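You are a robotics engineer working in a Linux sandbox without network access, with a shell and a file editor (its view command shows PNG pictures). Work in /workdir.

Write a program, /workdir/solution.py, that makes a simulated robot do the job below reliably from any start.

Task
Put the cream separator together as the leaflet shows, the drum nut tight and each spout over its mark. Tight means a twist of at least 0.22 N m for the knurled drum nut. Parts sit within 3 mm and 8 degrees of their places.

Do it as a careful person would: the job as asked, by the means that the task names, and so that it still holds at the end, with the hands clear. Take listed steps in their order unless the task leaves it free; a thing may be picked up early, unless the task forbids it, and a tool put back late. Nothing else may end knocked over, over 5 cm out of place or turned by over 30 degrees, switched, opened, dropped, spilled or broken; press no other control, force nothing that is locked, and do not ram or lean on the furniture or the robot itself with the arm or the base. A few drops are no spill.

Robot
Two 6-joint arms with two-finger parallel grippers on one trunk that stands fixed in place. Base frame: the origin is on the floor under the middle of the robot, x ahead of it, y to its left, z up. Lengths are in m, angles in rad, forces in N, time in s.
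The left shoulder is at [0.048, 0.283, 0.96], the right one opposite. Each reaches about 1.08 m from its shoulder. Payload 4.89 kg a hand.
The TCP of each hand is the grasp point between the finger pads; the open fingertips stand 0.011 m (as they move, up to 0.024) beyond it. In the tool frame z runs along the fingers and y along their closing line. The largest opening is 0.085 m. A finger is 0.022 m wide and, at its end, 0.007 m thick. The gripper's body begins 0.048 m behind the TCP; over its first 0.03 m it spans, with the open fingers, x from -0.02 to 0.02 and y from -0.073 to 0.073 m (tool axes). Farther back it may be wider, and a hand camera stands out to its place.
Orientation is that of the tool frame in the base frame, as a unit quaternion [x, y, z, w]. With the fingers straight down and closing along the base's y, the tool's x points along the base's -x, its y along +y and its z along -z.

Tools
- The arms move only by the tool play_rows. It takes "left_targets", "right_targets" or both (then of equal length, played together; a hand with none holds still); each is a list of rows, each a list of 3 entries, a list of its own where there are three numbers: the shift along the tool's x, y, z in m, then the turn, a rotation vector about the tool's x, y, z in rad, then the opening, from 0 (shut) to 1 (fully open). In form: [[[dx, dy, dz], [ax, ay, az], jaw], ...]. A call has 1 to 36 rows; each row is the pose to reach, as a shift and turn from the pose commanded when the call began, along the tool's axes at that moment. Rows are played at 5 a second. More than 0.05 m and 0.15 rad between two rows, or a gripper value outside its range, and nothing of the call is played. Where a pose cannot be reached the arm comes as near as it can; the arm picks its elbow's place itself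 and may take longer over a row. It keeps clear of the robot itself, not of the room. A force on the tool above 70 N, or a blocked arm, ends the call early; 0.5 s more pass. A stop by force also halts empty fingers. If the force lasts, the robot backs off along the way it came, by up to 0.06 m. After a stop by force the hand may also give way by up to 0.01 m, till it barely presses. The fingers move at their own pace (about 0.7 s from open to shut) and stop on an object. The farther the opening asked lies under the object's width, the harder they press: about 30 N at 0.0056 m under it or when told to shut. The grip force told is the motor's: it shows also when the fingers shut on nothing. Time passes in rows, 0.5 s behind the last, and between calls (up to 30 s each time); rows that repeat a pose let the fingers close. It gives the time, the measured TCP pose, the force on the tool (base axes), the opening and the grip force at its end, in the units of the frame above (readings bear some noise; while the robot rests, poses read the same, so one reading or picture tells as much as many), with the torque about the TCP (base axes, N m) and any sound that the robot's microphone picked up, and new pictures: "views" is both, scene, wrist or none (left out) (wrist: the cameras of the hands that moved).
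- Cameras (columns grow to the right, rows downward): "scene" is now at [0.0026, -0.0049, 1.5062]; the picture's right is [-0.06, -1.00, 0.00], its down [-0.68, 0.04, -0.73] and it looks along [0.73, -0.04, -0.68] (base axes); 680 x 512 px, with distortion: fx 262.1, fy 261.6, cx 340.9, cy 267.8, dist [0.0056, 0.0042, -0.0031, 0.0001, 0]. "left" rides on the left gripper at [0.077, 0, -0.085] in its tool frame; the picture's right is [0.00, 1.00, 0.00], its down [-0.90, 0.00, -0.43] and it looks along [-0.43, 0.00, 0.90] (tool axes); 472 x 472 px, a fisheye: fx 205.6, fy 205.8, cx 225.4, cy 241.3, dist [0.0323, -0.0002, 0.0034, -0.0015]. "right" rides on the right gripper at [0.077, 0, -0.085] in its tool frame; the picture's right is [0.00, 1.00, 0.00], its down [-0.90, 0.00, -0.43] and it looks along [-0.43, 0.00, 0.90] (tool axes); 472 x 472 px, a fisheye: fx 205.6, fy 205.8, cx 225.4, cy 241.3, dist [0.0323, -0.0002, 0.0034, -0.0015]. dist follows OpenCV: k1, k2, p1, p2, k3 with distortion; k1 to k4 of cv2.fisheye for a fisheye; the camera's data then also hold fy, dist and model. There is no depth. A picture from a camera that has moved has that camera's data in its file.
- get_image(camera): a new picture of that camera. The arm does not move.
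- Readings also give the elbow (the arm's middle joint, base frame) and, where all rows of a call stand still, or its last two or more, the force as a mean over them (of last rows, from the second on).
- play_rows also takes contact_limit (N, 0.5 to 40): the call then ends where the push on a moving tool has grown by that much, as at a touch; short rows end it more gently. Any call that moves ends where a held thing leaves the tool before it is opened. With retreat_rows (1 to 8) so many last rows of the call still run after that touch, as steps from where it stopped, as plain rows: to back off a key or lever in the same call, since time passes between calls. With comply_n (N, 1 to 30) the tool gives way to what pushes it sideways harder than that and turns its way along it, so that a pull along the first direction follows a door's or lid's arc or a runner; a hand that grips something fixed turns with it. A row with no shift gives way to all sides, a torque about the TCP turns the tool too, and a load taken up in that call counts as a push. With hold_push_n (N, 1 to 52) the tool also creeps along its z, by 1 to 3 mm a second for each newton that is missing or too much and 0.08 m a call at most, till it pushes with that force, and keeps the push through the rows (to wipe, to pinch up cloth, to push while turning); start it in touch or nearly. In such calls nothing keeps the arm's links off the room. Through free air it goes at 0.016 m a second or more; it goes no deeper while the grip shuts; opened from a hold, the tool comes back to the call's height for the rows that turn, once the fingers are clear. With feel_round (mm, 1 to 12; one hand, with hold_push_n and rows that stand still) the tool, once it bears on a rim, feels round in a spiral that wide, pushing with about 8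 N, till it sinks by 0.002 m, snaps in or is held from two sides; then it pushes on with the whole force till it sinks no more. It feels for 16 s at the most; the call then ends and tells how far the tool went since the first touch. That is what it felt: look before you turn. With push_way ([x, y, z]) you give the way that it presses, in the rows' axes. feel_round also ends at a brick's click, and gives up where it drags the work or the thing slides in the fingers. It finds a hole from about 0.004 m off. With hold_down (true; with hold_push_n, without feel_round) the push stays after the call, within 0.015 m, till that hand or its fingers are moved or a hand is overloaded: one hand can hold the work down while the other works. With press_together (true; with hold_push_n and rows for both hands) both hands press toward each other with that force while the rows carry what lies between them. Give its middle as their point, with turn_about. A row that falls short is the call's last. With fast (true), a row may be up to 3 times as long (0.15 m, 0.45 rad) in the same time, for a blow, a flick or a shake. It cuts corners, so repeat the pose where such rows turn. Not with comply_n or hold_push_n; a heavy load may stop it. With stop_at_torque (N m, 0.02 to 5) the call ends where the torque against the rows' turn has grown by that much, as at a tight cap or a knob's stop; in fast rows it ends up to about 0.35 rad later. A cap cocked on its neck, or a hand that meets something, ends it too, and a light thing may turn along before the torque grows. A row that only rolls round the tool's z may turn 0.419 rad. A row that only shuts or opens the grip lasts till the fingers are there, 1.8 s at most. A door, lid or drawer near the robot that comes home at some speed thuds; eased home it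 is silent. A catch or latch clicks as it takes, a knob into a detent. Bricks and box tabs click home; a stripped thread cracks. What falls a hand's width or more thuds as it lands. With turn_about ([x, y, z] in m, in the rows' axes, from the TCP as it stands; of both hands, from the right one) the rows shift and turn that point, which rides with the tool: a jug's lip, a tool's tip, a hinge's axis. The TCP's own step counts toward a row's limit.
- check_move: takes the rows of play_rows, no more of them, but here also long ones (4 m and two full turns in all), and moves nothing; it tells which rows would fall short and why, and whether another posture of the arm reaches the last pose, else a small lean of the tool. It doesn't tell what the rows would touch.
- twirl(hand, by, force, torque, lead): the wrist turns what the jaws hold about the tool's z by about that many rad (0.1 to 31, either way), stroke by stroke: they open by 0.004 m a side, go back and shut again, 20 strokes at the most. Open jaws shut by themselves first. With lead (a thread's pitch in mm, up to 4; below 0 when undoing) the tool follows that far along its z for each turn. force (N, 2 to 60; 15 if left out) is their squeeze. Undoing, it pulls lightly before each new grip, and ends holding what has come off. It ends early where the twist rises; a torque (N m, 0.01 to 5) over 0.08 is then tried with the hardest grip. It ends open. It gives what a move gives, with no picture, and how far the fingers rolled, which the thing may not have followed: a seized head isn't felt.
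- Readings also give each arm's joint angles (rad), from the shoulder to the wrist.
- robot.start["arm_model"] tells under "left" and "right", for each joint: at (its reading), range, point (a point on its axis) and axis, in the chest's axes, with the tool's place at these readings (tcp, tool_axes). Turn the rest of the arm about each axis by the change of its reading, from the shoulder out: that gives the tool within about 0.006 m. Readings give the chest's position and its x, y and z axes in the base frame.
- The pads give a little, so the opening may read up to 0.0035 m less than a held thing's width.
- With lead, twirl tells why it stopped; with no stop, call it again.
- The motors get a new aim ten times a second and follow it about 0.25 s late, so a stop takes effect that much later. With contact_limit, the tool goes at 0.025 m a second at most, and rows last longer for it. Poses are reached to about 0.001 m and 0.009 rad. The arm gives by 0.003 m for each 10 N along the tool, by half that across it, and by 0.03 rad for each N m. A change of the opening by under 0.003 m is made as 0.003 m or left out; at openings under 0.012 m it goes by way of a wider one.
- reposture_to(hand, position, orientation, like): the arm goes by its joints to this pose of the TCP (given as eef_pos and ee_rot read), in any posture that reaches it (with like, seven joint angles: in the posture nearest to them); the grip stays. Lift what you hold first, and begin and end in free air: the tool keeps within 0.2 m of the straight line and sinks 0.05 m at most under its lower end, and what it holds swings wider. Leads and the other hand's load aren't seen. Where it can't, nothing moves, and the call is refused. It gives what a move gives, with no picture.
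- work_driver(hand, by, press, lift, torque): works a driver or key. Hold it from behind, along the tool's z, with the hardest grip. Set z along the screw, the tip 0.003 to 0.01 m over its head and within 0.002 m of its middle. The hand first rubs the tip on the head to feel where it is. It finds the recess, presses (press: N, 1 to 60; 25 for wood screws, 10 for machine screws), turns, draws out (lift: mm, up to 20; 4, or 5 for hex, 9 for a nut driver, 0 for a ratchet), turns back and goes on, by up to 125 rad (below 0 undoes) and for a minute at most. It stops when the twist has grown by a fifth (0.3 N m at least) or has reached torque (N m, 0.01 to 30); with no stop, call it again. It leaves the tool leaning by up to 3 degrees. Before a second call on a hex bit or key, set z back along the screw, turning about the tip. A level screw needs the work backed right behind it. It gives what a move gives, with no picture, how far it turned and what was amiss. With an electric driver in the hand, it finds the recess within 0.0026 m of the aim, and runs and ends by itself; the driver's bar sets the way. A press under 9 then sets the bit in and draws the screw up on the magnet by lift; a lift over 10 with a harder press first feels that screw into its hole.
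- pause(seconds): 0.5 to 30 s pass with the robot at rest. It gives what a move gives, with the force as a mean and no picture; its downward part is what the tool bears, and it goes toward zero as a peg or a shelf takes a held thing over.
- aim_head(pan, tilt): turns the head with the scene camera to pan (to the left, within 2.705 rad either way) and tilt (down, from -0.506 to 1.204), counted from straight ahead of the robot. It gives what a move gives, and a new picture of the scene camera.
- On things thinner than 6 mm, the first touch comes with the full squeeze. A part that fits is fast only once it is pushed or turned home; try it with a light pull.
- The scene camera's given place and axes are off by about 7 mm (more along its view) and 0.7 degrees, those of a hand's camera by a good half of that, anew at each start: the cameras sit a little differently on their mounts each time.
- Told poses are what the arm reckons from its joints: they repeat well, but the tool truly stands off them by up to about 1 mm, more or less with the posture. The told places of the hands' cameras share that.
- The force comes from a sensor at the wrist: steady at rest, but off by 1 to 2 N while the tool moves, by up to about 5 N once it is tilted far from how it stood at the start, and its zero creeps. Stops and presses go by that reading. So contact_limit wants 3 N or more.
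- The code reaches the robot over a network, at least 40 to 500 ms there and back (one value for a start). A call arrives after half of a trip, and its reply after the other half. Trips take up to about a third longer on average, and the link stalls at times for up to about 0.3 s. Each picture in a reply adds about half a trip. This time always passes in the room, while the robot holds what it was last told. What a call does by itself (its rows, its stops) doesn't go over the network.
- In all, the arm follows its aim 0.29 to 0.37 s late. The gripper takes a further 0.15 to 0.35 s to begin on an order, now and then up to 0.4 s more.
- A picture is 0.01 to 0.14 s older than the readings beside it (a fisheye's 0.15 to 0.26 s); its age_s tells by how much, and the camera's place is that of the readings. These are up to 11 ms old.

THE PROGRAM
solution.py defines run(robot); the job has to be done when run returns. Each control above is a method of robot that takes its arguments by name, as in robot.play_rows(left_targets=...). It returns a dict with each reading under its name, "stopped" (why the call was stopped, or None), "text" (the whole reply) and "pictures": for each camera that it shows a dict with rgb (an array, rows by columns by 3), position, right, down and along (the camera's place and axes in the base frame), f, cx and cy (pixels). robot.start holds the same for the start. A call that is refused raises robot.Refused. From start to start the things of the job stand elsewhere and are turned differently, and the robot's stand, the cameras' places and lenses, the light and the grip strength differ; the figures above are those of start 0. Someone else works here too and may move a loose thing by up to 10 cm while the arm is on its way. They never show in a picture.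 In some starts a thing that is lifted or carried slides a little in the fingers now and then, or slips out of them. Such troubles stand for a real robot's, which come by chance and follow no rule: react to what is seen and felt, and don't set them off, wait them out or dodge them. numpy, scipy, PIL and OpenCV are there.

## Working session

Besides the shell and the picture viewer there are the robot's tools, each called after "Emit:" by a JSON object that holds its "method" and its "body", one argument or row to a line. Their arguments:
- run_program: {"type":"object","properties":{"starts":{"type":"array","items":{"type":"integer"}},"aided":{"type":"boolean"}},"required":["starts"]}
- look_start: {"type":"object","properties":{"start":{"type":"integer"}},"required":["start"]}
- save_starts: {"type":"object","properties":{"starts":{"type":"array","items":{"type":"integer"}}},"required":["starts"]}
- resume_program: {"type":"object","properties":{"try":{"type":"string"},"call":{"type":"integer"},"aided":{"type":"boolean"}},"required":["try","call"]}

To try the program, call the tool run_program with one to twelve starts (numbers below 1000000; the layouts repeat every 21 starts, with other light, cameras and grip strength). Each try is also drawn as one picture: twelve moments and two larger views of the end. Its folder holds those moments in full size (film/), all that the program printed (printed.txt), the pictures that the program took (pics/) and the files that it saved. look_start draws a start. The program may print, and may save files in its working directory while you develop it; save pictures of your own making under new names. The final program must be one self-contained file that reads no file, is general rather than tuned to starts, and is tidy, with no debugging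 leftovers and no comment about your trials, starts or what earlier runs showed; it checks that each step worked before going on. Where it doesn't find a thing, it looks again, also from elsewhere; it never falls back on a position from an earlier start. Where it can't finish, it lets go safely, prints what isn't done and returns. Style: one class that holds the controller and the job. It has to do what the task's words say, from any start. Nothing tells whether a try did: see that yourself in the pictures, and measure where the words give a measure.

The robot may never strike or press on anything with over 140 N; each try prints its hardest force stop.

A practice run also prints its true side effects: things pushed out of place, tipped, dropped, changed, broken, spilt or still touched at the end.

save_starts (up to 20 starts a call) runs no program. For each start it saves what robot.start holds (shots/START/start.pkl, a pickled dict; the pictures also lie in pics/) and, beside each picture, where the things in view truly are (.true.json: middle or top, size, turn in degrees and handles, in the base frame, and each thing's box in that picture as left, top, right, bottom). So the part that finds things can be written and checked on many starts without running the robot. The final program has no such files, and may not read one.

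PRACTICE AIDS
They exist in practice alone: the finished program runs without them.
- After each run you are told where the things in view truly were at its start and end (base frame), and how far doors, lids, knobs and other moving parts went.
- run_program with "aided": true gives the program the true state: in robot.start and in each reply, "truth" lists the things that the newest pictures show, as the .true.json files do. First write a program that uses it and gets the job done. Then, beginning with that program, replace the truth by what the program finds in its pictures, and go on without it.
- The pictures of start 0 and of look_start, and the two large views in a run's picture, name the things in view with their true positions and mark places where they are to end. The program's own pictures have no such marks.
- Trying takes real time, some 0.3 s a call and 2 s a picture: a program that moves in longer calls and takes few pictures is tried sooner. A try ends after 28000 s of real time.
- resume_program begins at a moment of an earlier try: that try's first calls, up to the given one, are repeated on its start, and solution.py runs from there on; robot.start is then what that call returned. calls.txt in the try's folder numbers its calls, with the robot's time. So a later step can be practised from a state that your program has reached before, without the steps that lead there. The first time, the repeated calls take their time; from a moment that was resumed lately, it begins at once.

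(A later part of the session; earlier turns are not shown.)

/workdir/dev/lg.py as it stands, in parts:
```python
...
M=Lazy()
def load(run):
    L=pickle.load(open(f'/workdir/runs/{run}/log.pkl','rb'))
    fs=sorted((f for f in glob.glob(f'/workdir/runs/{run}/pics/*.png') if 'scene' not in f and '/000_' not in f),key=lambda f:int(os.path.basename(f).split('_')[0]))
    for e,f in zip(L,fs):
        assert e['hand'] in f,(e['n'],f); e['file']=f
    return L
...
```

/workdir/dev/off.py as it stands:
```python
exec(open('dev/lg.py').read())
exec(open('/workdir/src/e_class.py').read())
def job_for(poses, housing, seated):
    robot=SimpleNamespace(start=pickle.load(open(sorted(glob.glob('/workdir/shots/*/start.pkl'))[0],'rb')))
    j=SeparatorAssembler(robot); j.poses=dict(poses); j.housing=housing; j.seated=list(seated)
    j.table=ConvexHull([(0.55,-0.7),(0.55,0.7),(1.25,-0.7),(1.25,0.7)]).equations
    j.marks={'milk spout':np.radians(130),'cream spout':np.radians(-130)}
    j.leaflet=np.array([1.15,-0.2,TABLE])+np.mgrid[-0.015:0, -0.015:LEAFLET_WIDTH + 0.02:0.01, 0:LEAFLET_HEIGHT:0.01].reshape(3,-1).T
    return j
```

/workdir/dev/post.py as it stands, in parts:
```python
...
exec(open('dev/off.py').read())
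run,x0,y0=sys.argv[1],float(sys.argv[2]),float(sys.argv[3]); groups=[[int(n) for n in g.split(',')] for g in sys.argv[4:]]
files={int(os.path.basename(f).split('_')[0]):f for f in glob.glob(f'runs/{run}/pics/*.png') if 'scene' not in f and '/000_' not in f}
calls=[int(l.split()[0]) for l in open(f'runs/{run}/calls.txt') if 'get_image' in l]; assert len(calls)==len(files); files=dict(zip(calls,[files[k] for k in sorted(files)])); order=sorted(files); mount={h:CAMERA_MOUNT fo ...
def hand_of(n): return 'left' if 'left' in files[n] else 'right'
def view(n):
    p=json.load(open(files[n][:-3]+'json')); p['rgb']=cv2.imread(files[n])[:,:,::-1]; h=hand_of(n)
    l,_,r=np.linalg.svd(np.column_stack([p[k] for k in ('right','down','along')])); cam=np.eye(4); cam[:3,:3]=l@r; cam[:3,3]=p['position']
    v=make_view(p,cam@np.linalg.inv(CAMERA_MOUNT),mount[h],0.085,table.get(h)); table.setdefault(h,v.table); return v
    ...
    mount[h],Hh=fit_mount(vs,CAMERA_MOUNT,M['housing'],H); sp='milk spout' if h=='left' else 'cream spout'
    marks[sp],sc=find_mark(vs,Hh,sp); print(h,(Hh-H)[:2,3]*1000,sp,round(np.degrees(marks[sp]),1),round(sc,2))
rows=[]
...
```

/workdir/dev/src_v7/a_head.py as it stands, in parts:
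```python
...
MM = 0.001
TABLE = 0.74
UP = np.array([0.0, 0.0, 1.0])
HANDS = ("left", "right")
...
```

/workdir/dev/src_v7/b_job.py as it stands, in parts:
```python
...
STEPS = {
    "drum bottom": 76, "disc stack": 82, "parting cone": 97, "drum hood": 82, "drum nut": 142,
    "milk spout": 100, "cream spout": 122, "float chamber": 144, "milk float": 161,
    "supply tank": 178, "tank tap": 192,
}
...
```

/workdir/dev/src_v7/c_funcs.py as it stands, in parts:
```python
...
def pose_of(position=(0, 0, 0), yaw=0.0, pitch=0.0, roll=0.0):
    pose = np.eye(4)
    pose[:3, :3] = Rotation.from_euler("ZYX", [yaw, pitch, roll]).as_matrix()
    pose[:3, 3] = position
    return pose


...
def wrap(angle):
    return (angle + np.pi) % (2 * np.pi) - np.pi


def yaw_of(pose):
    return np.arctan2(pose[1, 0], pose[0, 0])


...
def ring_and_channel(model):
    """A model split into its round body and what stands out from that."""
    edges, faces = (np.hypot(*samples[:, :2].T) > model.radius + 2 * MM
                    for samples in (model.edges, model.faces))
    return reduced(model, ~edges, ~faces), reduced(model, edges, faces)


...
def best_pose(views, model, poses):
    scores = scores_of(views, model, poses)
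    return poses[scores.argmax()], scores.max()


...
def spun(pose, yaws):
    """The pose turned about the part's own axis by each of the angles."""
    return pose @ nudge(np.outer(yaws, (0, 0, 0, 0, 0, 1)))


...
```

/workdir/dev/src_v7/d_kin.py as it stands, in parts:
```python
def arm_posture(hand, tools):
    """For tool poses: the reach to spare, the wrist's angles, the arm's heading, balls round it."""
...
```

View /workdir/dev/o324.png

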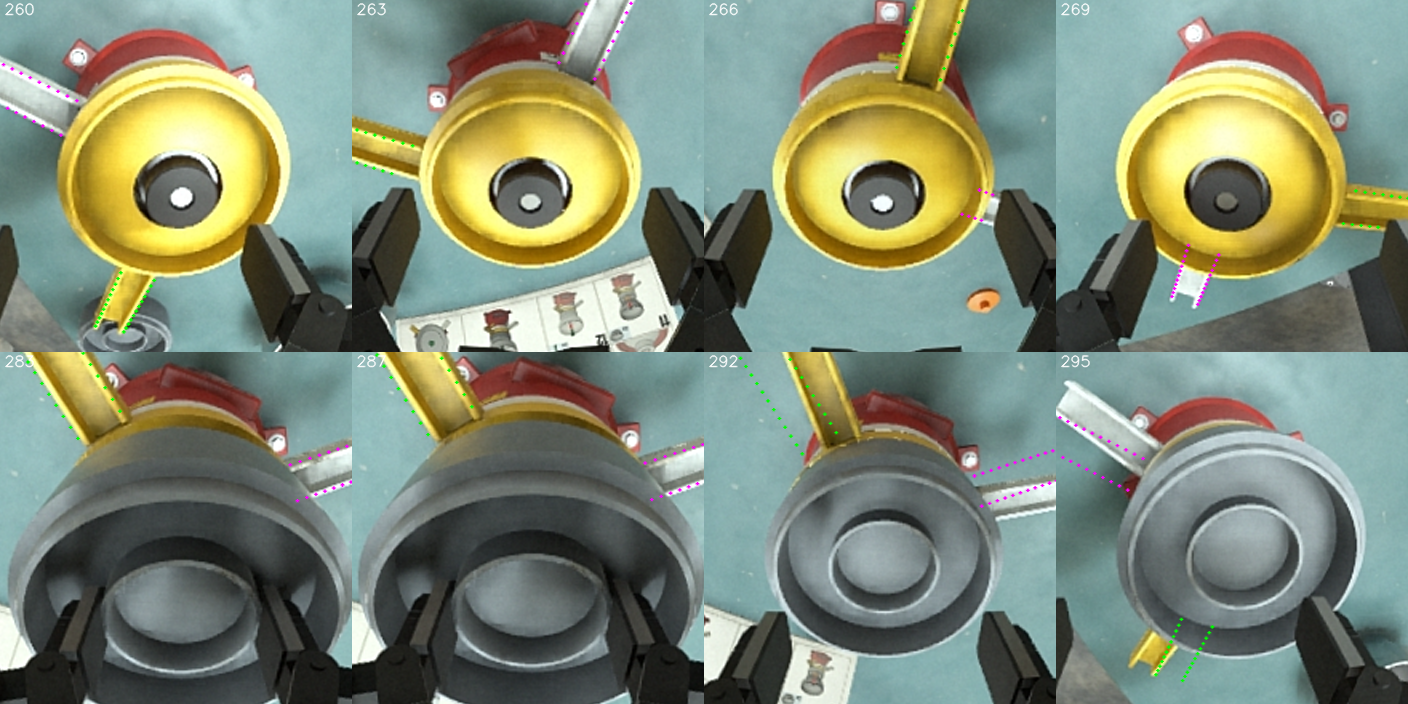

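View /workdir/runs/036_start326/film.png

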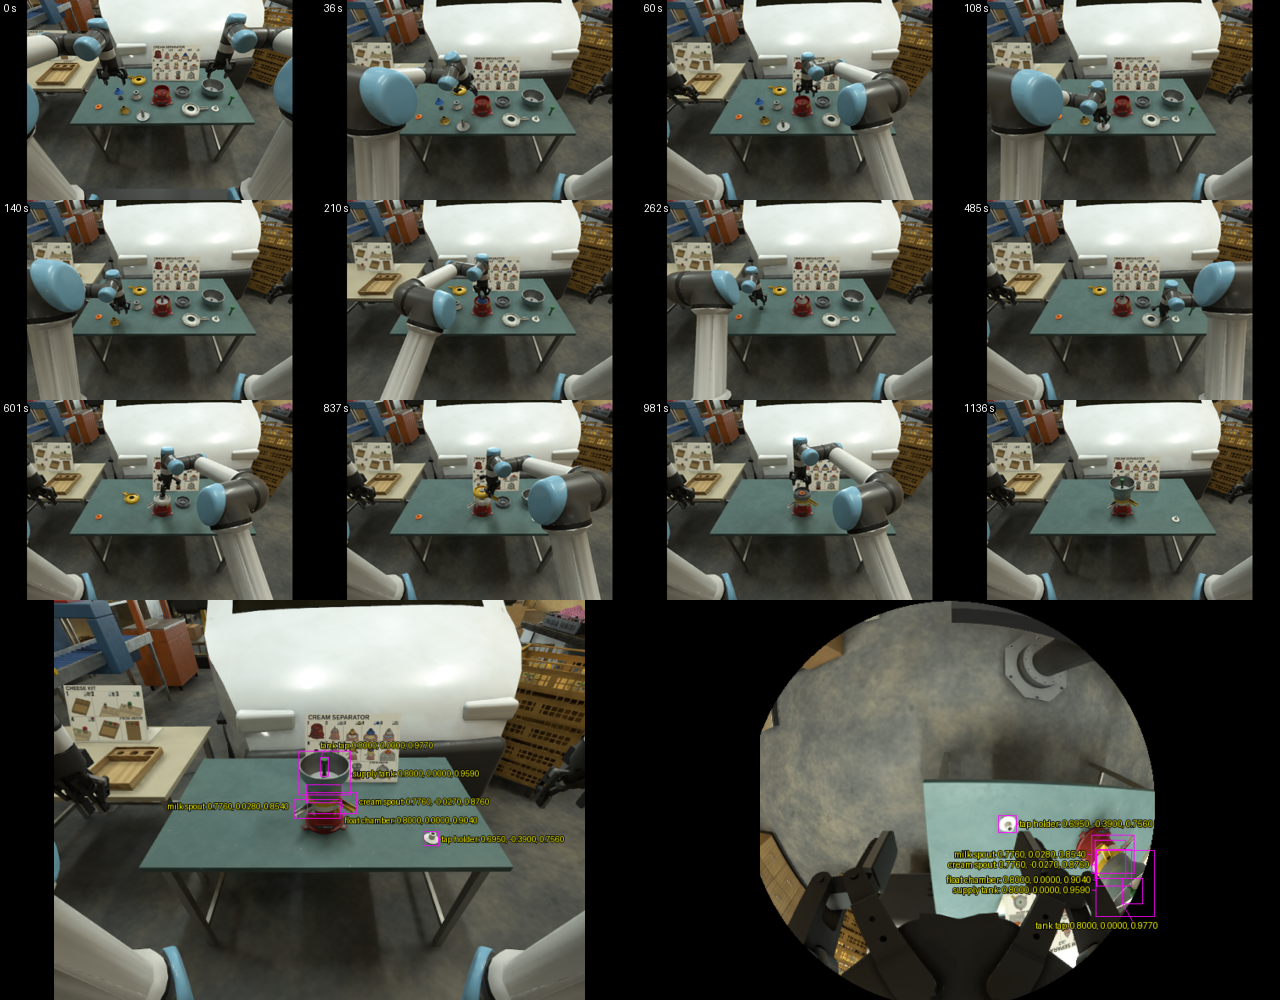

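Emit:
{"method": "run_program", "body": {
  "starts": [327,328,329,330,331,332,333,334,335,400,509,612]
}}

```text
start 327: the program ran to its end; ended at 1099 s after 465 calls; force stops 0; side effects: none; picture: runs/037_start327/film.png
truly, at the start (base frame, m): drum bottom middle [0.701, 0.154, 0.779], turned 112.0 degrees; disc stack middle [0.731, 0.336, 0.764], turned 167.0 degrees; parting cone middle [0.635, 0.297, 0.758], turned -89.0 degrees; drum hood middle [0.644, 0.013, 0.77], turned -148.0 degrees; milk spout middle [0.656, -0.224, 0.754], turned -56.0 degrees; cream spout middle [0.968, 0.216, 0.754], turned 147.0 degrees; float chamber middle [0.933, -0.156, 0.76], turned 96.0 degrees; milk float middle [0.717, 0.477, 0.752], turned 173.0 degrees; supply tank middle [0.905, -0.374, 0.781], turned -20.0 degrees; tank tap middle [0.821, -0.189, 0.785], turned -123.0 degrees; knurled drum nut middle [0.644, 0.397, 0.747], turned 61.0 degrees; tap holder middle [0.695, -0.39, 0.756], turned -90.0 degrees
truly, at the end (base frame, m): milk spout middle [0.777, 0.028, 0.854], turned -140.0 degrees; cream spout middle [0.778, -0.028, 0.876], turned -39.0 degrees; float chamber middle [0.8, 0.0, 0.904], turned 116.0 degrees; milk float middle [0.8, 0.0, 0.913], turned 93.0 degrees; supply tank middle [0.8, 0.0, 0.959], turned -2.0 degrees; tank tap middle [0.799, 0.0, 0.977], turned -103.0 degrees; tap holder middle [0.695, -0.39, 0.756], turned -90.0 degrees

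start 328: the program ran to its end; ended at 2716 s after 917 calls; force stops 0; side effects: none; picture: runs/037_start328/film.png
truly, at the start (base frame, m): drum bottom middle [0.671, -0.063, 0.779], turned -174.0 degrees; disc stack middle [0.639, 0.318, 0.764], turned -134.0 degrees; parting cone middle [0.701, 0.111, 0.758], turned 13.0 degrees; drum hood middle [0.833, 0.138, 0.77], turned 174.0 degrees; milk spout middle [0.671, -0.233, 0.754], turned 177.0 degrees; cream spout middle [1.075, 0.124, 0.754], turned -9.0 degrees; float chamber middle [0.938, -0.311, 0.76], turned -2.0 degrees; milk float middle [0.874, 0.38, 0.752], turned -71.0 degrees; supply tank middle [0.92, -0.572, 0.781], turned -110.0 degrees; tank tap middle [0.784, -0.36, 0.785], turned 43.0 degrees; knurled drum nut middle [0.843, 0.226, 0.747], turned 164.0 degrees; tap holder middle [0.695, -0.49, 0.756], turned -90.0 degrees
truly, at the end (base frame, m): drum hood middle [0.8, -0.099, 0.852], turned 153.0 degrees; milk spout middle [0.778, -0.072, 0.854], turned -141.0 degrees; cream spout middle [1.143, 0.178, 0.754], turned -9.0 degrees; float chamber middle [0.938, -0.311, 0.76], turned -2.0 degrees; milk float middle [0.874, 0.38, 0.752], turned -71.0 degrees; supply tank middle [0.92, -0.572, 0.781], turned -110.0 degrees; tank tap middle [0.784, -0.36, 0.785], turned 43.0 degrees; knurled drum nut middle [0.8, -0.1, 0.889], turned -163.0 degrees; tap holder middle [0.695, -0.49, 0.756], turned -90.0 degrees
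Trying again: there is no way to take hold of the cream spout.
Trying again: there is no way to take hold of the cream spout.
Trying again: there is no way to take hold of the cream spout.
Trying again: there is no way to take hold of the cream spout.
Trying again: there is no way to take hold of the cream spout.
Trying again: there is no way to take hold of the cream spout.
Trying again: there is no way to take hold of the cream spout.
Trying again: there is no way to take hold of the cream spout.
Trying again: there is no way to take hold of the cream spout.
Trying again: there is no way to take hold of the cream spout.
Trying again: there is no way to take hold of the cream spout.
Trying again: there is no way to take hold of the cream spout.
Trying again: there is no way to take hold of the cream spout.
Trying again: there is no way to take hold of the cream spout.
Trying again: there is no way to take hold of the cream spout.
Trying again: there is no way to take hold of the cream spout.
Trying again: there is no way to take hold of the cream spout.
Trying again: there is no way to take hold of the cream spout.
Trying again: there is no way to take hold of the cream spout.
Trying again: there is no way to take hold of the cream spout.
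Trying again: there is no way to take hold of the cream spout.
Trying again: there is no way to take hold of the cream spout.
Trying again: there is no way to take hold of the cream spout.
Trying again: there is no way to take hold of the cream spout.
Trying again: there is no way to take hold of the cream spout.
Stopped: the cream spout could not be seated.
Not in place: cream spout, float chamber, milk float, supply tank, tank tap

start 329: the program ran to its end; ended at 1038 s after 414 calls; force stops 0; side effects: none; picture: runs/037_start329/film.png
truly, at the start (base frame, m): drum bottom middle [0.67, 0.146, 0.779], turned -42.0 degrees; disc stack middle [0.877, 0.384, 0.764], turned -97.0 degrees; parting cone middle [0.7, 0.395, 0.758], turned -81.0 degrees; drum hood middle [0.903, 0.11, 0.77], turned -63.0 degrees; milk spout middle [0.67, -0.156, 0.754], turned -62.0 degrees; cream spout middle [1.028, 0.303, 0.754], turned 174.0 degrees; float chamber middle [0.92, -0.159, 0.76], turned 0.0 degrees; milk float middle [0.795, 0.205, 0.752], turned 90.0 degrees; supply tank middle [0.871, -0.472, 0.781], turned 62.0 degrees; tank tap middle [0.819, -0.301, 0.785], turned 46.0 degrees; knurled drum nut middle [0.882, 0.527, 0.747], turned 40.0 degrees; tap holder middle [0.695, -0.39, 0.756], turned -90.0 degrees
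truly, at the end (base frame, m): milk spout middle [0.777, 0.028, 0.854], turned -140.0 degrees; cream spout middle [0.776, -0.028, 0.876], turned -40.0 degrees; float chamber middle [0.8, 0.0, 0.904], turned -10.0 degrees; milk float middle [0.8, -0.001, 0.913], turned 125.0 degrees; supply tank middle [0.8, 0.0, 0.959], turned 102.0 degrees; tank tap middle [0.8, 0.0, 0.977], turned 65.0 degrees; tap holder middle [0.695, -0.39, 0.756], turned -90.0 degrees
Trying again: the cream spout slipped out of the fingers.

start 330: the program ran to its end; ended at 971 s after 367 calls; force stops 0; side effects: none; picture: runs/037_start330/film.png
truly, at the start (base frame, m): drum bottom middle [0.645, 0.242, 0.779], turned 114.0 degrees; disc stack middle [0.692, 0.434, 0.764], turned 158.0 degrees; parting cone middle [0.82, 0.458, 0.758], turned 9.0 degrees; drum hood middle [0.659, 0.082, 0.77], turned 127.0 degrees; milk spout middle [0.703, -0.122, 0.754], turned -89.0 degrees; cream spout middle [0.973, 0.384, 0.754], turned -20.0 degrees; float chamber middle [0.928, -0.086, 0.76], turned -87.0 degrees; milk float middle [0.935, 0.18, 0.752], turned -83.0 degrees; supply tank middle [0.854, -0.342, 0.781], turned -108.0 degrees; tank tap middle [0.777, -0.007, 0.785], turned -171.0 degrees; knurled drum nut middle [0.819, 0.33, 0.747], turned -86.0 degrees; tap holder middle [0.695, -0.29, 0.756], turned -90.0 degrees
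truly, at the end (base frame, m): milk spout middle [0.777, 0.128, 0.854], turned -140.0 degrees; cream spout middle [0.777, 0.073, 0.876], turned -41.0 degrees; float chamber middle [0.8, 0.099, 0.904], turned -78.0 degrees; milk float middle [0.8, 0.1, 0.913], turned -83.0 degrees; supply tank middle [0.8, 0.099, 0.959], turned -82.0 degrees; tank tap middle [0.8, 0.1, 0.977], turned 109.0 degrees

start 331: the program ran to its end; ended at 1042 s after 399 calls; force stops 0; side effects: none; picture: runs/037_start331/film.png
truly, at the start (base frame, m): drum bottom middle [0.643, 0.111, 0.779], turned 90.0 degrees; disc stack middle [0.919, 0.19, 0.764], turned -77.0 degrees; parting cone middle [0.768, 0.402, 0.758], turned -23.0 degrees; drum hood middle [0.763, 0.211, 0.77], turned 67.0 degrees; milk spout middle [0.672, -0.148, 0.754], turned -4.0 degrees; cream spout middle [1.051, 0.419, 0.754], turned 81.0 degrees; float chamber middle [0.905, -0.085, 0.76], turned -73.0 degrees; milk float middle [0.883, 0.417, 0.752], turned 44.0 degrees; supply tank middle [0.883, -0.416, 0.781], turned -81.0 degrees; tank tap middle [0.816, -0.198, 0.785], turned -149.0 degrees; knurled drum nut middle [0.679, 0.376, 0.747], turned 108.0 degrees; tap holder middle [0.695, -0.34, 0.756], turned -90.0 degrees
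truly, at the end (base frame, m): milk spout middle [0.776, 0.077, 0.854], turned -139.0 degrees; cream spout middle [0.777, 0.022, 0.876], turned -39.0 degrees; float chamber middle [0.799, 0.05, 0.904], turned -63.0 degrees; milk float middle [0.8, 0.05, 0.913], turned 14.0 degrees; supply tank middle [0.799, 0.051, 0.959], turned -42.0 degrees; tank tap middle [0.799, 0.05, 0.977], turned -128.0 degrees; tap holder middle [0.695, -0.34, 0.756], turned -90.0 degrees

start 332: the program ran to its end; ended at 1011 s after 409 calls; force stops 0; side effects: none; picture: runs/037_start332/film.png
truly, at the start (base frame, m): drum bottom middle [0.642, 0.056, 0.779], turned 75.0 degrees; disc stack middle [0.647, 0.266, 0.764], turned -33.0 degrees; parting cone middle [0.652, 0.387, 0.758], turned 18.0 degrees; drum hood middle [0.81, 0.174, 0.77], turned 140.0 degrees; milk spout middle [0.713, -0.234, 0.754], turned -97.0 degrees; cream spout middle [1.064, 0.293, 0.754], turned 161.0 degrees; float chamber middle [0.919, -0.119, 0.76], turned 167.0 degrees; milk float middle [0.747, 0.404, 0.752], turned -109.0 degrees; supply tank middle [0.969, -0.428, 0.781], turned -115.0 degrees; tank tap middle [0.799, -0.423, 0.785], turned 71.0 degrees; knurled drum nut middle [0.919, 0.416, 0.747], turned -98.0 degrees; tap holder middle [0.695, -0.39, 0.756], turned -90.0 degrees
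truly, at the end (base frame, m): milk spout middle [0.777, 0.027, 0.854], turned -140.0 degrees; cream spout middle [0.777, -0.027, 0.876], turned -41.0 degrees; float chamber middle [0.8, 0.0, 0.904], turned 177.0 degrees; milk float middle [0.8, 0.0, 0.913], turned 170.0 degrees; supply tank middle [0.8, 0.0, 0.959], turned -93.0 degrees; tank tap middle [0.8, 0.0, 0.977], turned 110.0 degrees; tap holder middle [0.695, -0.39, 0.756], turned -90.0 degrees

start 333: the program ran to its end; ended at 3024 s after 1320 calls; force stops 0; side effects: none; picture: runs/037_start333/film.png
truly, at the start (base frame, m): drum bottom middle [0.782, 0.157, 0.779], turned -83.0 degrees; disc stack middle [0.869, 0.324, 0.764], turned -124.0 degrees; parting cone middle [0.756, 0.275, 0.758], turned 126.0 degrees; drum hood middle [1.008, 0.282, 0.77], turned -83.0 degrees; milk spout middle [0.743, -0.284, 0.754], turned 171.0 degrees; cream spout middle [1.01, 0.133, 0.754], turned -97.0 degrees; float chamber middle [0.912, -0.276, 0.76], turned -94.0 degrees; milk float middle [0.663, 0.377, 0.752], turned -39.0 degrees; supply tank middle [0.921, -0.511, 0.781], turned 175.0 degrees; tank tap middle [0.759, -0.462, 0.785], turned -157.0 degrees; knurled drum nut middle [0.673, 0.014, 0.747], turned 59.0 degrees; tap holder middle [0.695, -0.44, 0.756], turned -90.0 degrees
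truly, at the end (base frame, m): milk spout middle [0.778, -0.023, 0.854], turned -140.0 degrees; cream spout middle [0.777, -0.078, 0.876], turned -39.0 degrees; float chamber middle [0.8, -0.05, 0.904], turned -149.0 degrees; milk float middle [0.8, -0.05, 0.913], turned -79.0 degrees; supply tank middle [0.8, -0.05, 0.959], turned -155.0 degrees; tank tap middle [0.801, -0.051, 0.977], turned -127.0 degrees; tap holder middle [0.695, -0.44, 0.756], turned -90.0 degrees
Trying again: the float chamber does not seem to sit in its place.
Trying again: the float chamber does not seem to sit in its place.
Trying again: the float chamber does not seem to sit in its place.
Trying again: the float chamber does not seem to sit in its place.
Trying again: the float chamber does not seem to sit in its place.
Trying again: the float chamber does not seem to sit in its place.
Trying again: the float chamber does not seem to sit in its place.

start 334: the program ran to its end; ended at 899 s after 366 calls; force stops 0; side effects: none; picture: runs/037_start334/film.png
truly, at the start (base frame, m): drum bottom middle [0.704, 0.268, 0.779], turned -168.0 degrees; disc stack middle [0.808, 0.589, 0.764], turned -96.0 degrees; parting cone middle [0.694, 0.63, 0.758], turned 10.0 degrees; drum hood middle [0.888, 0.199, 0.77], turned 162.0 degrees; milk spout middle [0.669, -0.061, 0.754], turned -7.0 degrees; cream spout middle [0.98, 0.346, 0.754], turned 85.0 degrees; float chamber middle [0.856, -0.089, 0.76], turned 138.0 degrees; milk float middle [0.603, 0.334, 0.752], turned 78.0 degrees; supply tank middle [0.876, -0.323, 0.781], turned 52.0 degrees; tank tap middle [0.721, -0.214, 0.785], turned 141.0 degrees; knurled drum nut middle [0.68, 0.391, 0.747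], turned -130.0 degrees; tap holder middle [0.695, -0.29, 0.756], turned -90.0 degrees
truly, at the end (base frame, m): milk spout middle [0.777, 0.127, 0.854], turned -141.0 degrees; cream spout middle [0.777, 0.072, 0.876], turned -41.0 degrees; float chamber middle [0.801, 0.1, 0.904], turned 148.0 degrees; milk float middle [0.8, 0.1, 0.913], turned 58.0 degrees; supply tank middle [0.801, 0.1, 0.959], turned 82.0 degrees; tank tap middle [0.801, 0.1, 0.977], turned 171.0 degrees

start 335: the program ran to its end; ended at 882 s after 368 calls; force stops 0; side effects: none; picture: runs/037_start335/film.png
truly, at the start (base frame, m): drum bottom middle [0.676, 0.163, 0.779], turned -78.0 degrees; disc stack middle [0.722, 0.494, 0.764], turned -83.0 degrees; parting cone middle [0.833, 0.384, 0.758], turned 51.0 degrees; drum hood middle [0.92, 0.099, 0.77], turned 160.0 degrees; milk spout middle [0.662, -0.125, 0.754], turned -134.0 degrees; cream spout middle [1.018, 0.286, 0.754], turned 66.0 degrees; float chamber middle [0.87, -0.216, 0.76], turned 169.0 degrees; milk float middle [0.591, 0.356, 0.752], turned -36.0 degrees; supply tank middle [0.882, -0.402, 0.781], turned -90.0 degrees; tank tap middle [0.725, -0.313, 0.785], turned 42.0 degrees; knurled drum nut middle [0.78, 0.285, 0.747], turned -61.0 degrees; tap holder middle [0.695, -0.39, 0.756], turned -90.0 degrees
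truly, at the end (base frame, m): milk spout middle [0.776, 0.028, 0.854], turned -141.0 degrees; cream spout middle [0.776, -0.028, 0.876], turned -41.0 degrees; float chamber middle [0.8, 0.0, 0.904], turned -171.0 degrees; milk float middle [0.8, 0.0, 0.913], turned -126.0 degrees; supply tank middle [0.801, 0.0, 0.959], turned -42.0 degrees; tank tap middle [0.8, 0.0, 0.977], turned 62.0 degrees; tap holder middle [0.695, -0.39, 0.756], turned -90.0 degrees

start 400: the program ran to its end; ended at 1166 s after 459 calls; force stops 0; side effects: none; picture: runs/037_start400/film.png
truly, at the start (base frame, m): drum bottom middle [0.753, 0.2, 0.779], turned 4.0 degrees; disc stack middle [0.703, 0.082, 0.764], turned -127.0 degrees; parting cone middle [0.658, 0.498, 0.758], turned 126.0 degrees; drum hood middle [0.936, 0.073, 0.77], turned 162.0 degrees; milk spout middle [0.647, -0.167, 0.754], turned -42.0 degrees; cream spout middle [1.012, 0.281, 0.754], turned -107.0 degrees; float chamber middle [0.846, -0.244, 0.76], turned -7.0 degrees; milk float middle [0.79, 0.464, 0.752], turned 11.0 degrees; supply tank middle [0.901, -0.455, 0.781], turned 66.0 degrees; tank tap middle [0.631, -0.344, 0.785], turned -63.0 degrees; knurled drum nut middle [0.623, 0.275, 0.747], turned 108.0 degrees; tap holder middle [0.695, -0.39, 0.756], turned -90.0 degrees
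truly, at the end (base frame, m): milk spout middle [0.778, 0.028, 0.854], turned -141.0 degrees; cream spout middle [0.778, -0.027, 0.876], turned -39.0 degrees; float chamber middle [0.8, 0.0, 0.904], turned 13.0 degrees; milk float middle [0.801, -0.001, 0.913], turned -9.0 degrees; supply tank middle [0.8, 0.0, 0.959], turned 106.0 degrees; tank tap middle [0.8, -0.001, 0.977], turned -43.0 degrees; tap holder middle [0.695, -0.39, 0.756], turned -90.0 degrees

start 509: the program ran to its end; ended at 1075 s after 380 calls; force stops 0; side effects: none; picture: runs/037_start509/film.png
truly, at the start (base frame, m): drum bottom middle [0.637, 0.184, 0.779], turned 24.0 degrees; disc stack middle [0.644, 0.463, 0.764], turned -102.0 degrees; parting cone middle [0.74, 0.562, 0.758], turned 180.0 degrees; drum hood middle [0.941, 0.142, 0.77], turned 60.0 degrees; milk spout middle [0.684, -0.182, 0.754], turned -49.0 degrees; cream spout middle [0.924, 0.468, 0.754], turned -135.0 degrees; float chamber middle [0.939, -0.044, 0.76], turned -61.0 degrees; milk float middle [0.733, 0.425, 0.752], turned -155.0 degrees; supply tank middle [0.926, -0.418, 0.781], turned 159.0 degrees; tank tap middle [0.849, -0.231, 0.785], turned 78.0 degrees; knurled drum nut middle [0.739, 0.199, 0.747], turned -101.0 degrees; tap holder middle [0.695, -0.34, 0.756], turned -90.0 degrees
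truly, at the end (base frame, m): milk spout middle [0.777, 0.077, 0.854], turned -140.0 degrees; cream spout middle [0.777, 0.023, 0.876], turned -41.0 degrees; float chamber middle [0.801, 0.05, 0.904], turned -51.0 degrees; milk float middle [0.801, 0.051, 0.913], turned -165.0 degrees; supply tank middle [0.8, 0.05, 0.959], turned -161.0 degrees; tank tap middle [0.8, 0.05, 0.977], turned 98.0 degrees; tap holder middle [0.695, -0.34, 0.756], turned -90.0 degrees
Trying again: the drum hood is not where it was.

start 612: the program ran to its end; ended at 1142 s after 467 calls; force stops 0; side effects: none; picture: runs/037_start612/film.png
truly, at the start (base frame, m): drum bottom middle [0.836, 0.144, 0.779], turned 70.0 degrees; disc stack middle [0.975, 0.091, 0.764], turned -38.0 degrees; parting cone middle [0.701, 0.41, 0.758], turned -84.0 degrees; drum hood middle [0.654, -0.008, 0.77], turned 109.0 degrees; milk spout middle [0.716, -0.236, 0.754], turned -109.0 degrees; cream spout middle [1.044, 0.327, 0.754], turned -18.0 degrees; float chamber middle [0.933, -0.176, 0.76], turned -122.0 degrees; milk float middle [0.87, 0.522, 0.752], turned 148.0 degrees; supply tank middle [0.86, -0.471, 0.781], turned -108.0 degrees; tank tap middle [0.948, -0.312, 0.785], turned 41.0 degrees; knurled drum nut middle [0.856, 0.317, 0.747], turned 21.0 degrees; tap holder middle [0.695, -0.39, 0.756], turned -90.0 degrees
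truly, at the end (base frame, m): milk spout middle [0.777, 0.027, 0.854], turned -140.0 degrees; cream spout middle [0.778, -0.028, 0.876], turned -40.0 degrees; float chamber middle [0.801, 0.0, 0.904], turned -102.0 degrees; milk float middle [0.8, 0.0, 0.913], turned 88.0 degrees; supply tank middle [0.8, 0.0, 0.959], turned -68.0 degrees; tank tap middle [0.8, 0.0, 0.977], turned 61.0 degrees; tap holder middle [0.695, -0.39, 0.756], turned -90.0 degrees
Trying again: the cream spout slipped out of the fingers.
```

```bash
cd /workdir && cmp solution.py dev/solution_v7.py && echo "solution.py = tested v7"
```

```text
solution.py = tested v7
```

View /workdir/runs/037_start328/film.png

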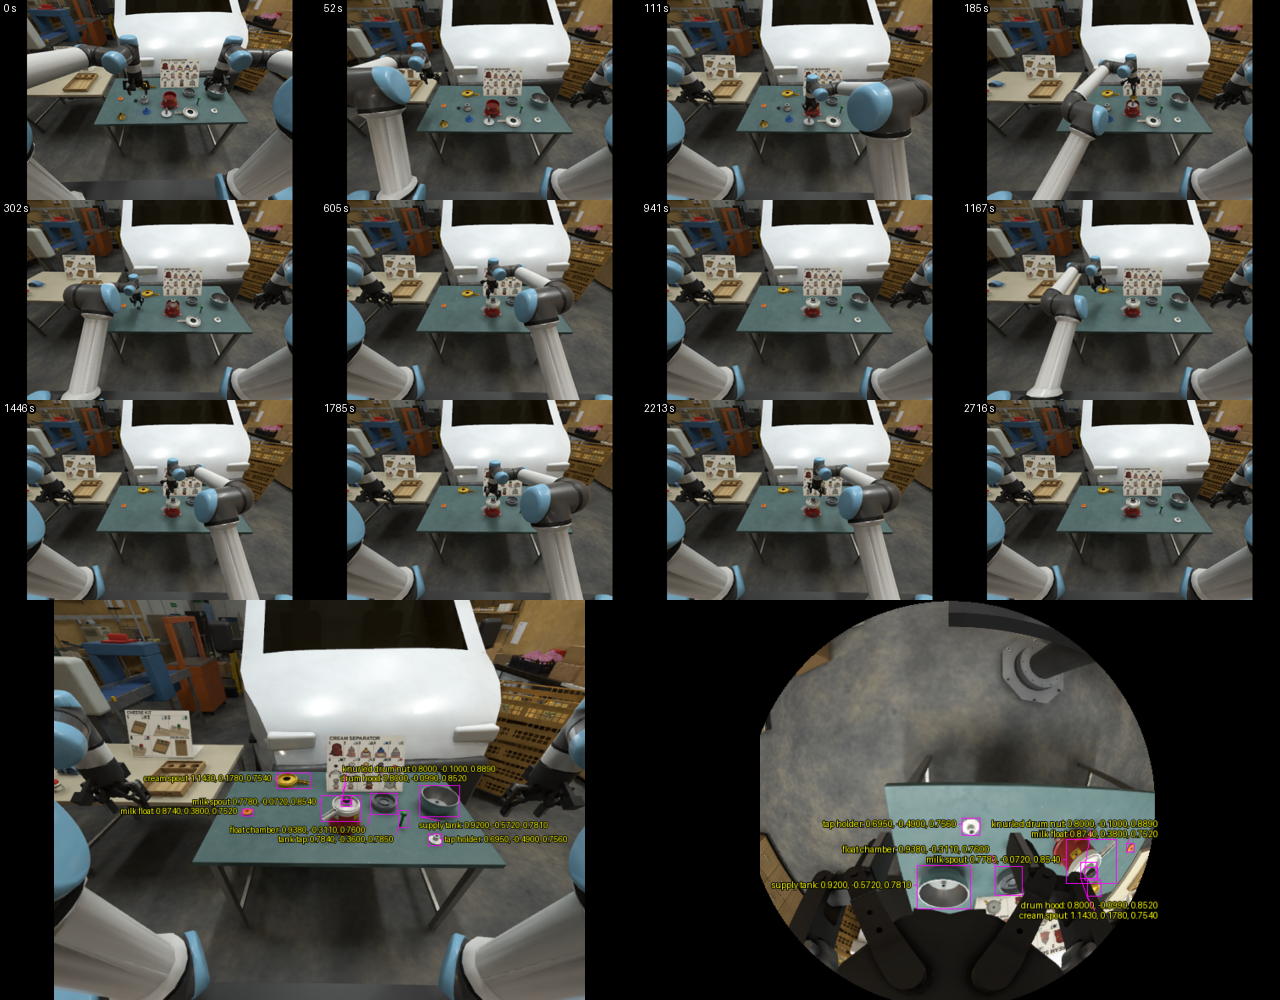

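View /workdir/runs/037_start333/film.png

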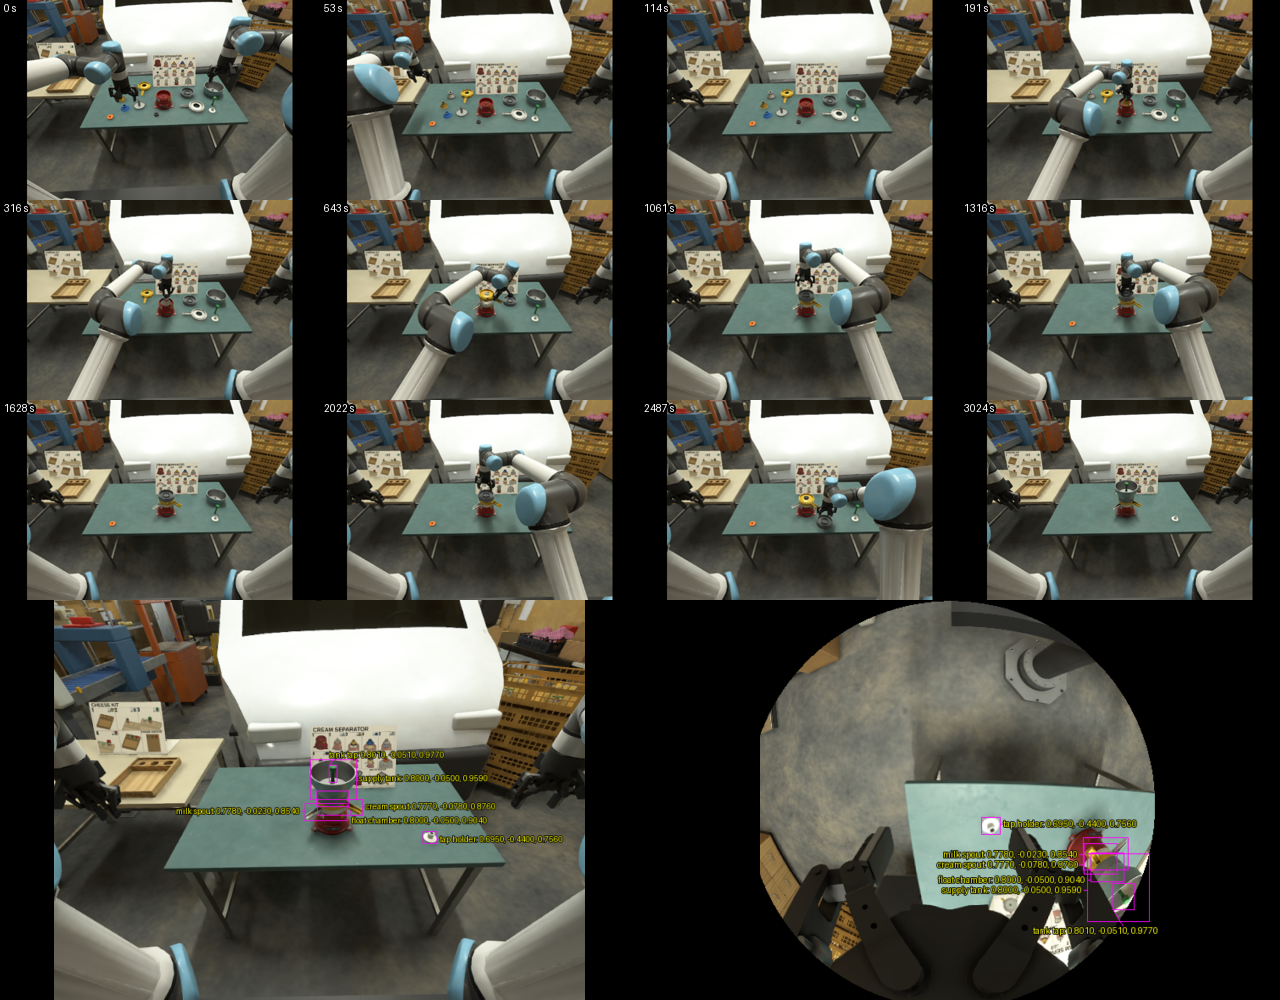

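```bash
cd /workdir && cat > dev/post2.py <<'EOF'
"""Largest spout error seen in the inspections of clean runs."""
src=open('dev/post.py').read(); head=src[:src.index("run,x0,y0=")]; body=src[src.index("files={"):src.index("rows=[]")].replace("; print(h,","; (h,")
exec(head)
for arg in sys.argv[1:]:
    run,x0,y0=arg.split(':'); x0,y0=float(x0),float(y0); exec(body)
    last=max(int(l.split()[0]) for l in open(f'runs/{run}/calls.txt') if 'twirl' in l)
    P={n:json.load(open(files[n][:-3]+'json')) for n in order if n>last}; ns=sorted(P); out=[]; i=0
    while i+3<len(ns):
        g=ns[i:i+4]; r=np.array([P[n]['right'] for n in g]); c=np.array([P[n]['position'] for n in g])
        if len({hand_of(n) for n in g})==1 and (np.abs((r[1:]*r[:-1]).sum(1))<0.2).all() and np.hypot(*(c[:,:2]-(x0,y0)).T).max()<0.15 and g[3]-g[0]<13:
            vs=[view(n) for n in g]; e=[]
            for sp in marks:
                p,sc=best_pose(vs,ring_and_channel(M[sp])[1],spun(H@pose_of(STEPS[sp]*MM*UP,marks[sp]),np.radians(np.arange(-30,30,0.75))))
                e.append('%.0f'%np.degrees(wrap(yaw_of(p)-marks[sp])) if sc>0.2 else '.')
            out.append('/'.join(e)); i+=4
        else: i+=1
    print(run,' '.join(out),flush=True)
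EOF
export OMP_NUM_THREADS=1
(timeout 240 python dev/post2.py 036_start318:0.8:0 036_start319:0.8:-0.1 036_start321:0.8:-0.05 036_start324:0.85:0 036_start326:0.8:0 037_start327:0.8:0 037_start329:0.8:0 > dev/o1.txt 2>&1 &
timeout 240 python dev/post2.py 037_start400:0.8:0 037_start612:0.8:0 037_start331:0.8:0.05 037_start332:0.8:0 037_start333:0.8:-0.05 > dev/o2.txt 2>&1; wait); cat dev/o1.txt dev/o2.txt | cut -c1-330
cat > dev/x.py <<'EOF'
exec(open('dev/off.py').read())
H=pose_of((0.8,-0.1,TABLE)); name='cream spout'
for c in ((1.075,0.124),(1.143,0.178)):
    a=np.radians(-9); p=pose_of((*(np.array(c)+0.036*np.array([-np.sin(a),np.cos(a)])),TABLE),a-np.pi/2)
    j=job_for({'housing':H,name:p},{h:H for h in HANDS},[]); best=-9
    for g in j.grips[name]:
        t=spun(p,g.spins)@g.tool; t=t[(np.abs(t[:,2,1])<0.45)&(t[:,2,2]<-0.25)]
        if len(t): best=max(best,*(arm_posture(h,t).slack.max() for h in HANDS))
    print(c,'best reach to spare, mm',round(best*1000))
EOF
python dev/x.py
```

```text
036_start318 -2/. -2/. -2/1 -2/0 -2/0 -1/1 -2/1
036_start319 0/. 0/. 1/0 0/0 0/0 1/0 1/0
036_start321 -1/. -1/0 -1/0 -1/0 -1/1 2/0 -1/1 -1/0
036_start324 -1/. -1/. -1/-1 -11/-10 -1/. -1/-1 -1/-1 -1/-1 ./-1 ./-2
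036_start326 0/. 0/. -7/1 0/. 0/2 0/1 0/1 0/1 0/1
037_start327 0/. -7/1 1/. 1/1 1/1 1/1 1/-1 1/1
037_start329 0/. 0/. 1/0 1/-1 1/0 1/0 1/0
037_start400 -1/. -4/-1 -2/. -2/1 -2/1 -2/1 0/1 -2/1
037_start612 1/. 1/. 1/. 1/2 1/1 1/1 1/. 1/.
037_start331 1/. 1/. 1/0 1/0 1/0 ./0 ./0
037_start332 0/. 0/. 0/2 0/2 0/2 0/2 0/2
037_start333 0/. 0/1 0/0 0/0 -1/0 0/1 0/1 -1/2 -1/2 -1/2 -1/2 -1/4 -1/2 -1/4 -1/4 -1/4 -1/4 -1/4 -1/4 -2/4 -7/-11 -7/-12 0/. 0/2 0/1 0/2 0/2 0/1
(1.075, 0.124) best reach to spare, mm 13
(1.143, 0.178) best reach to spare, mm -42
```

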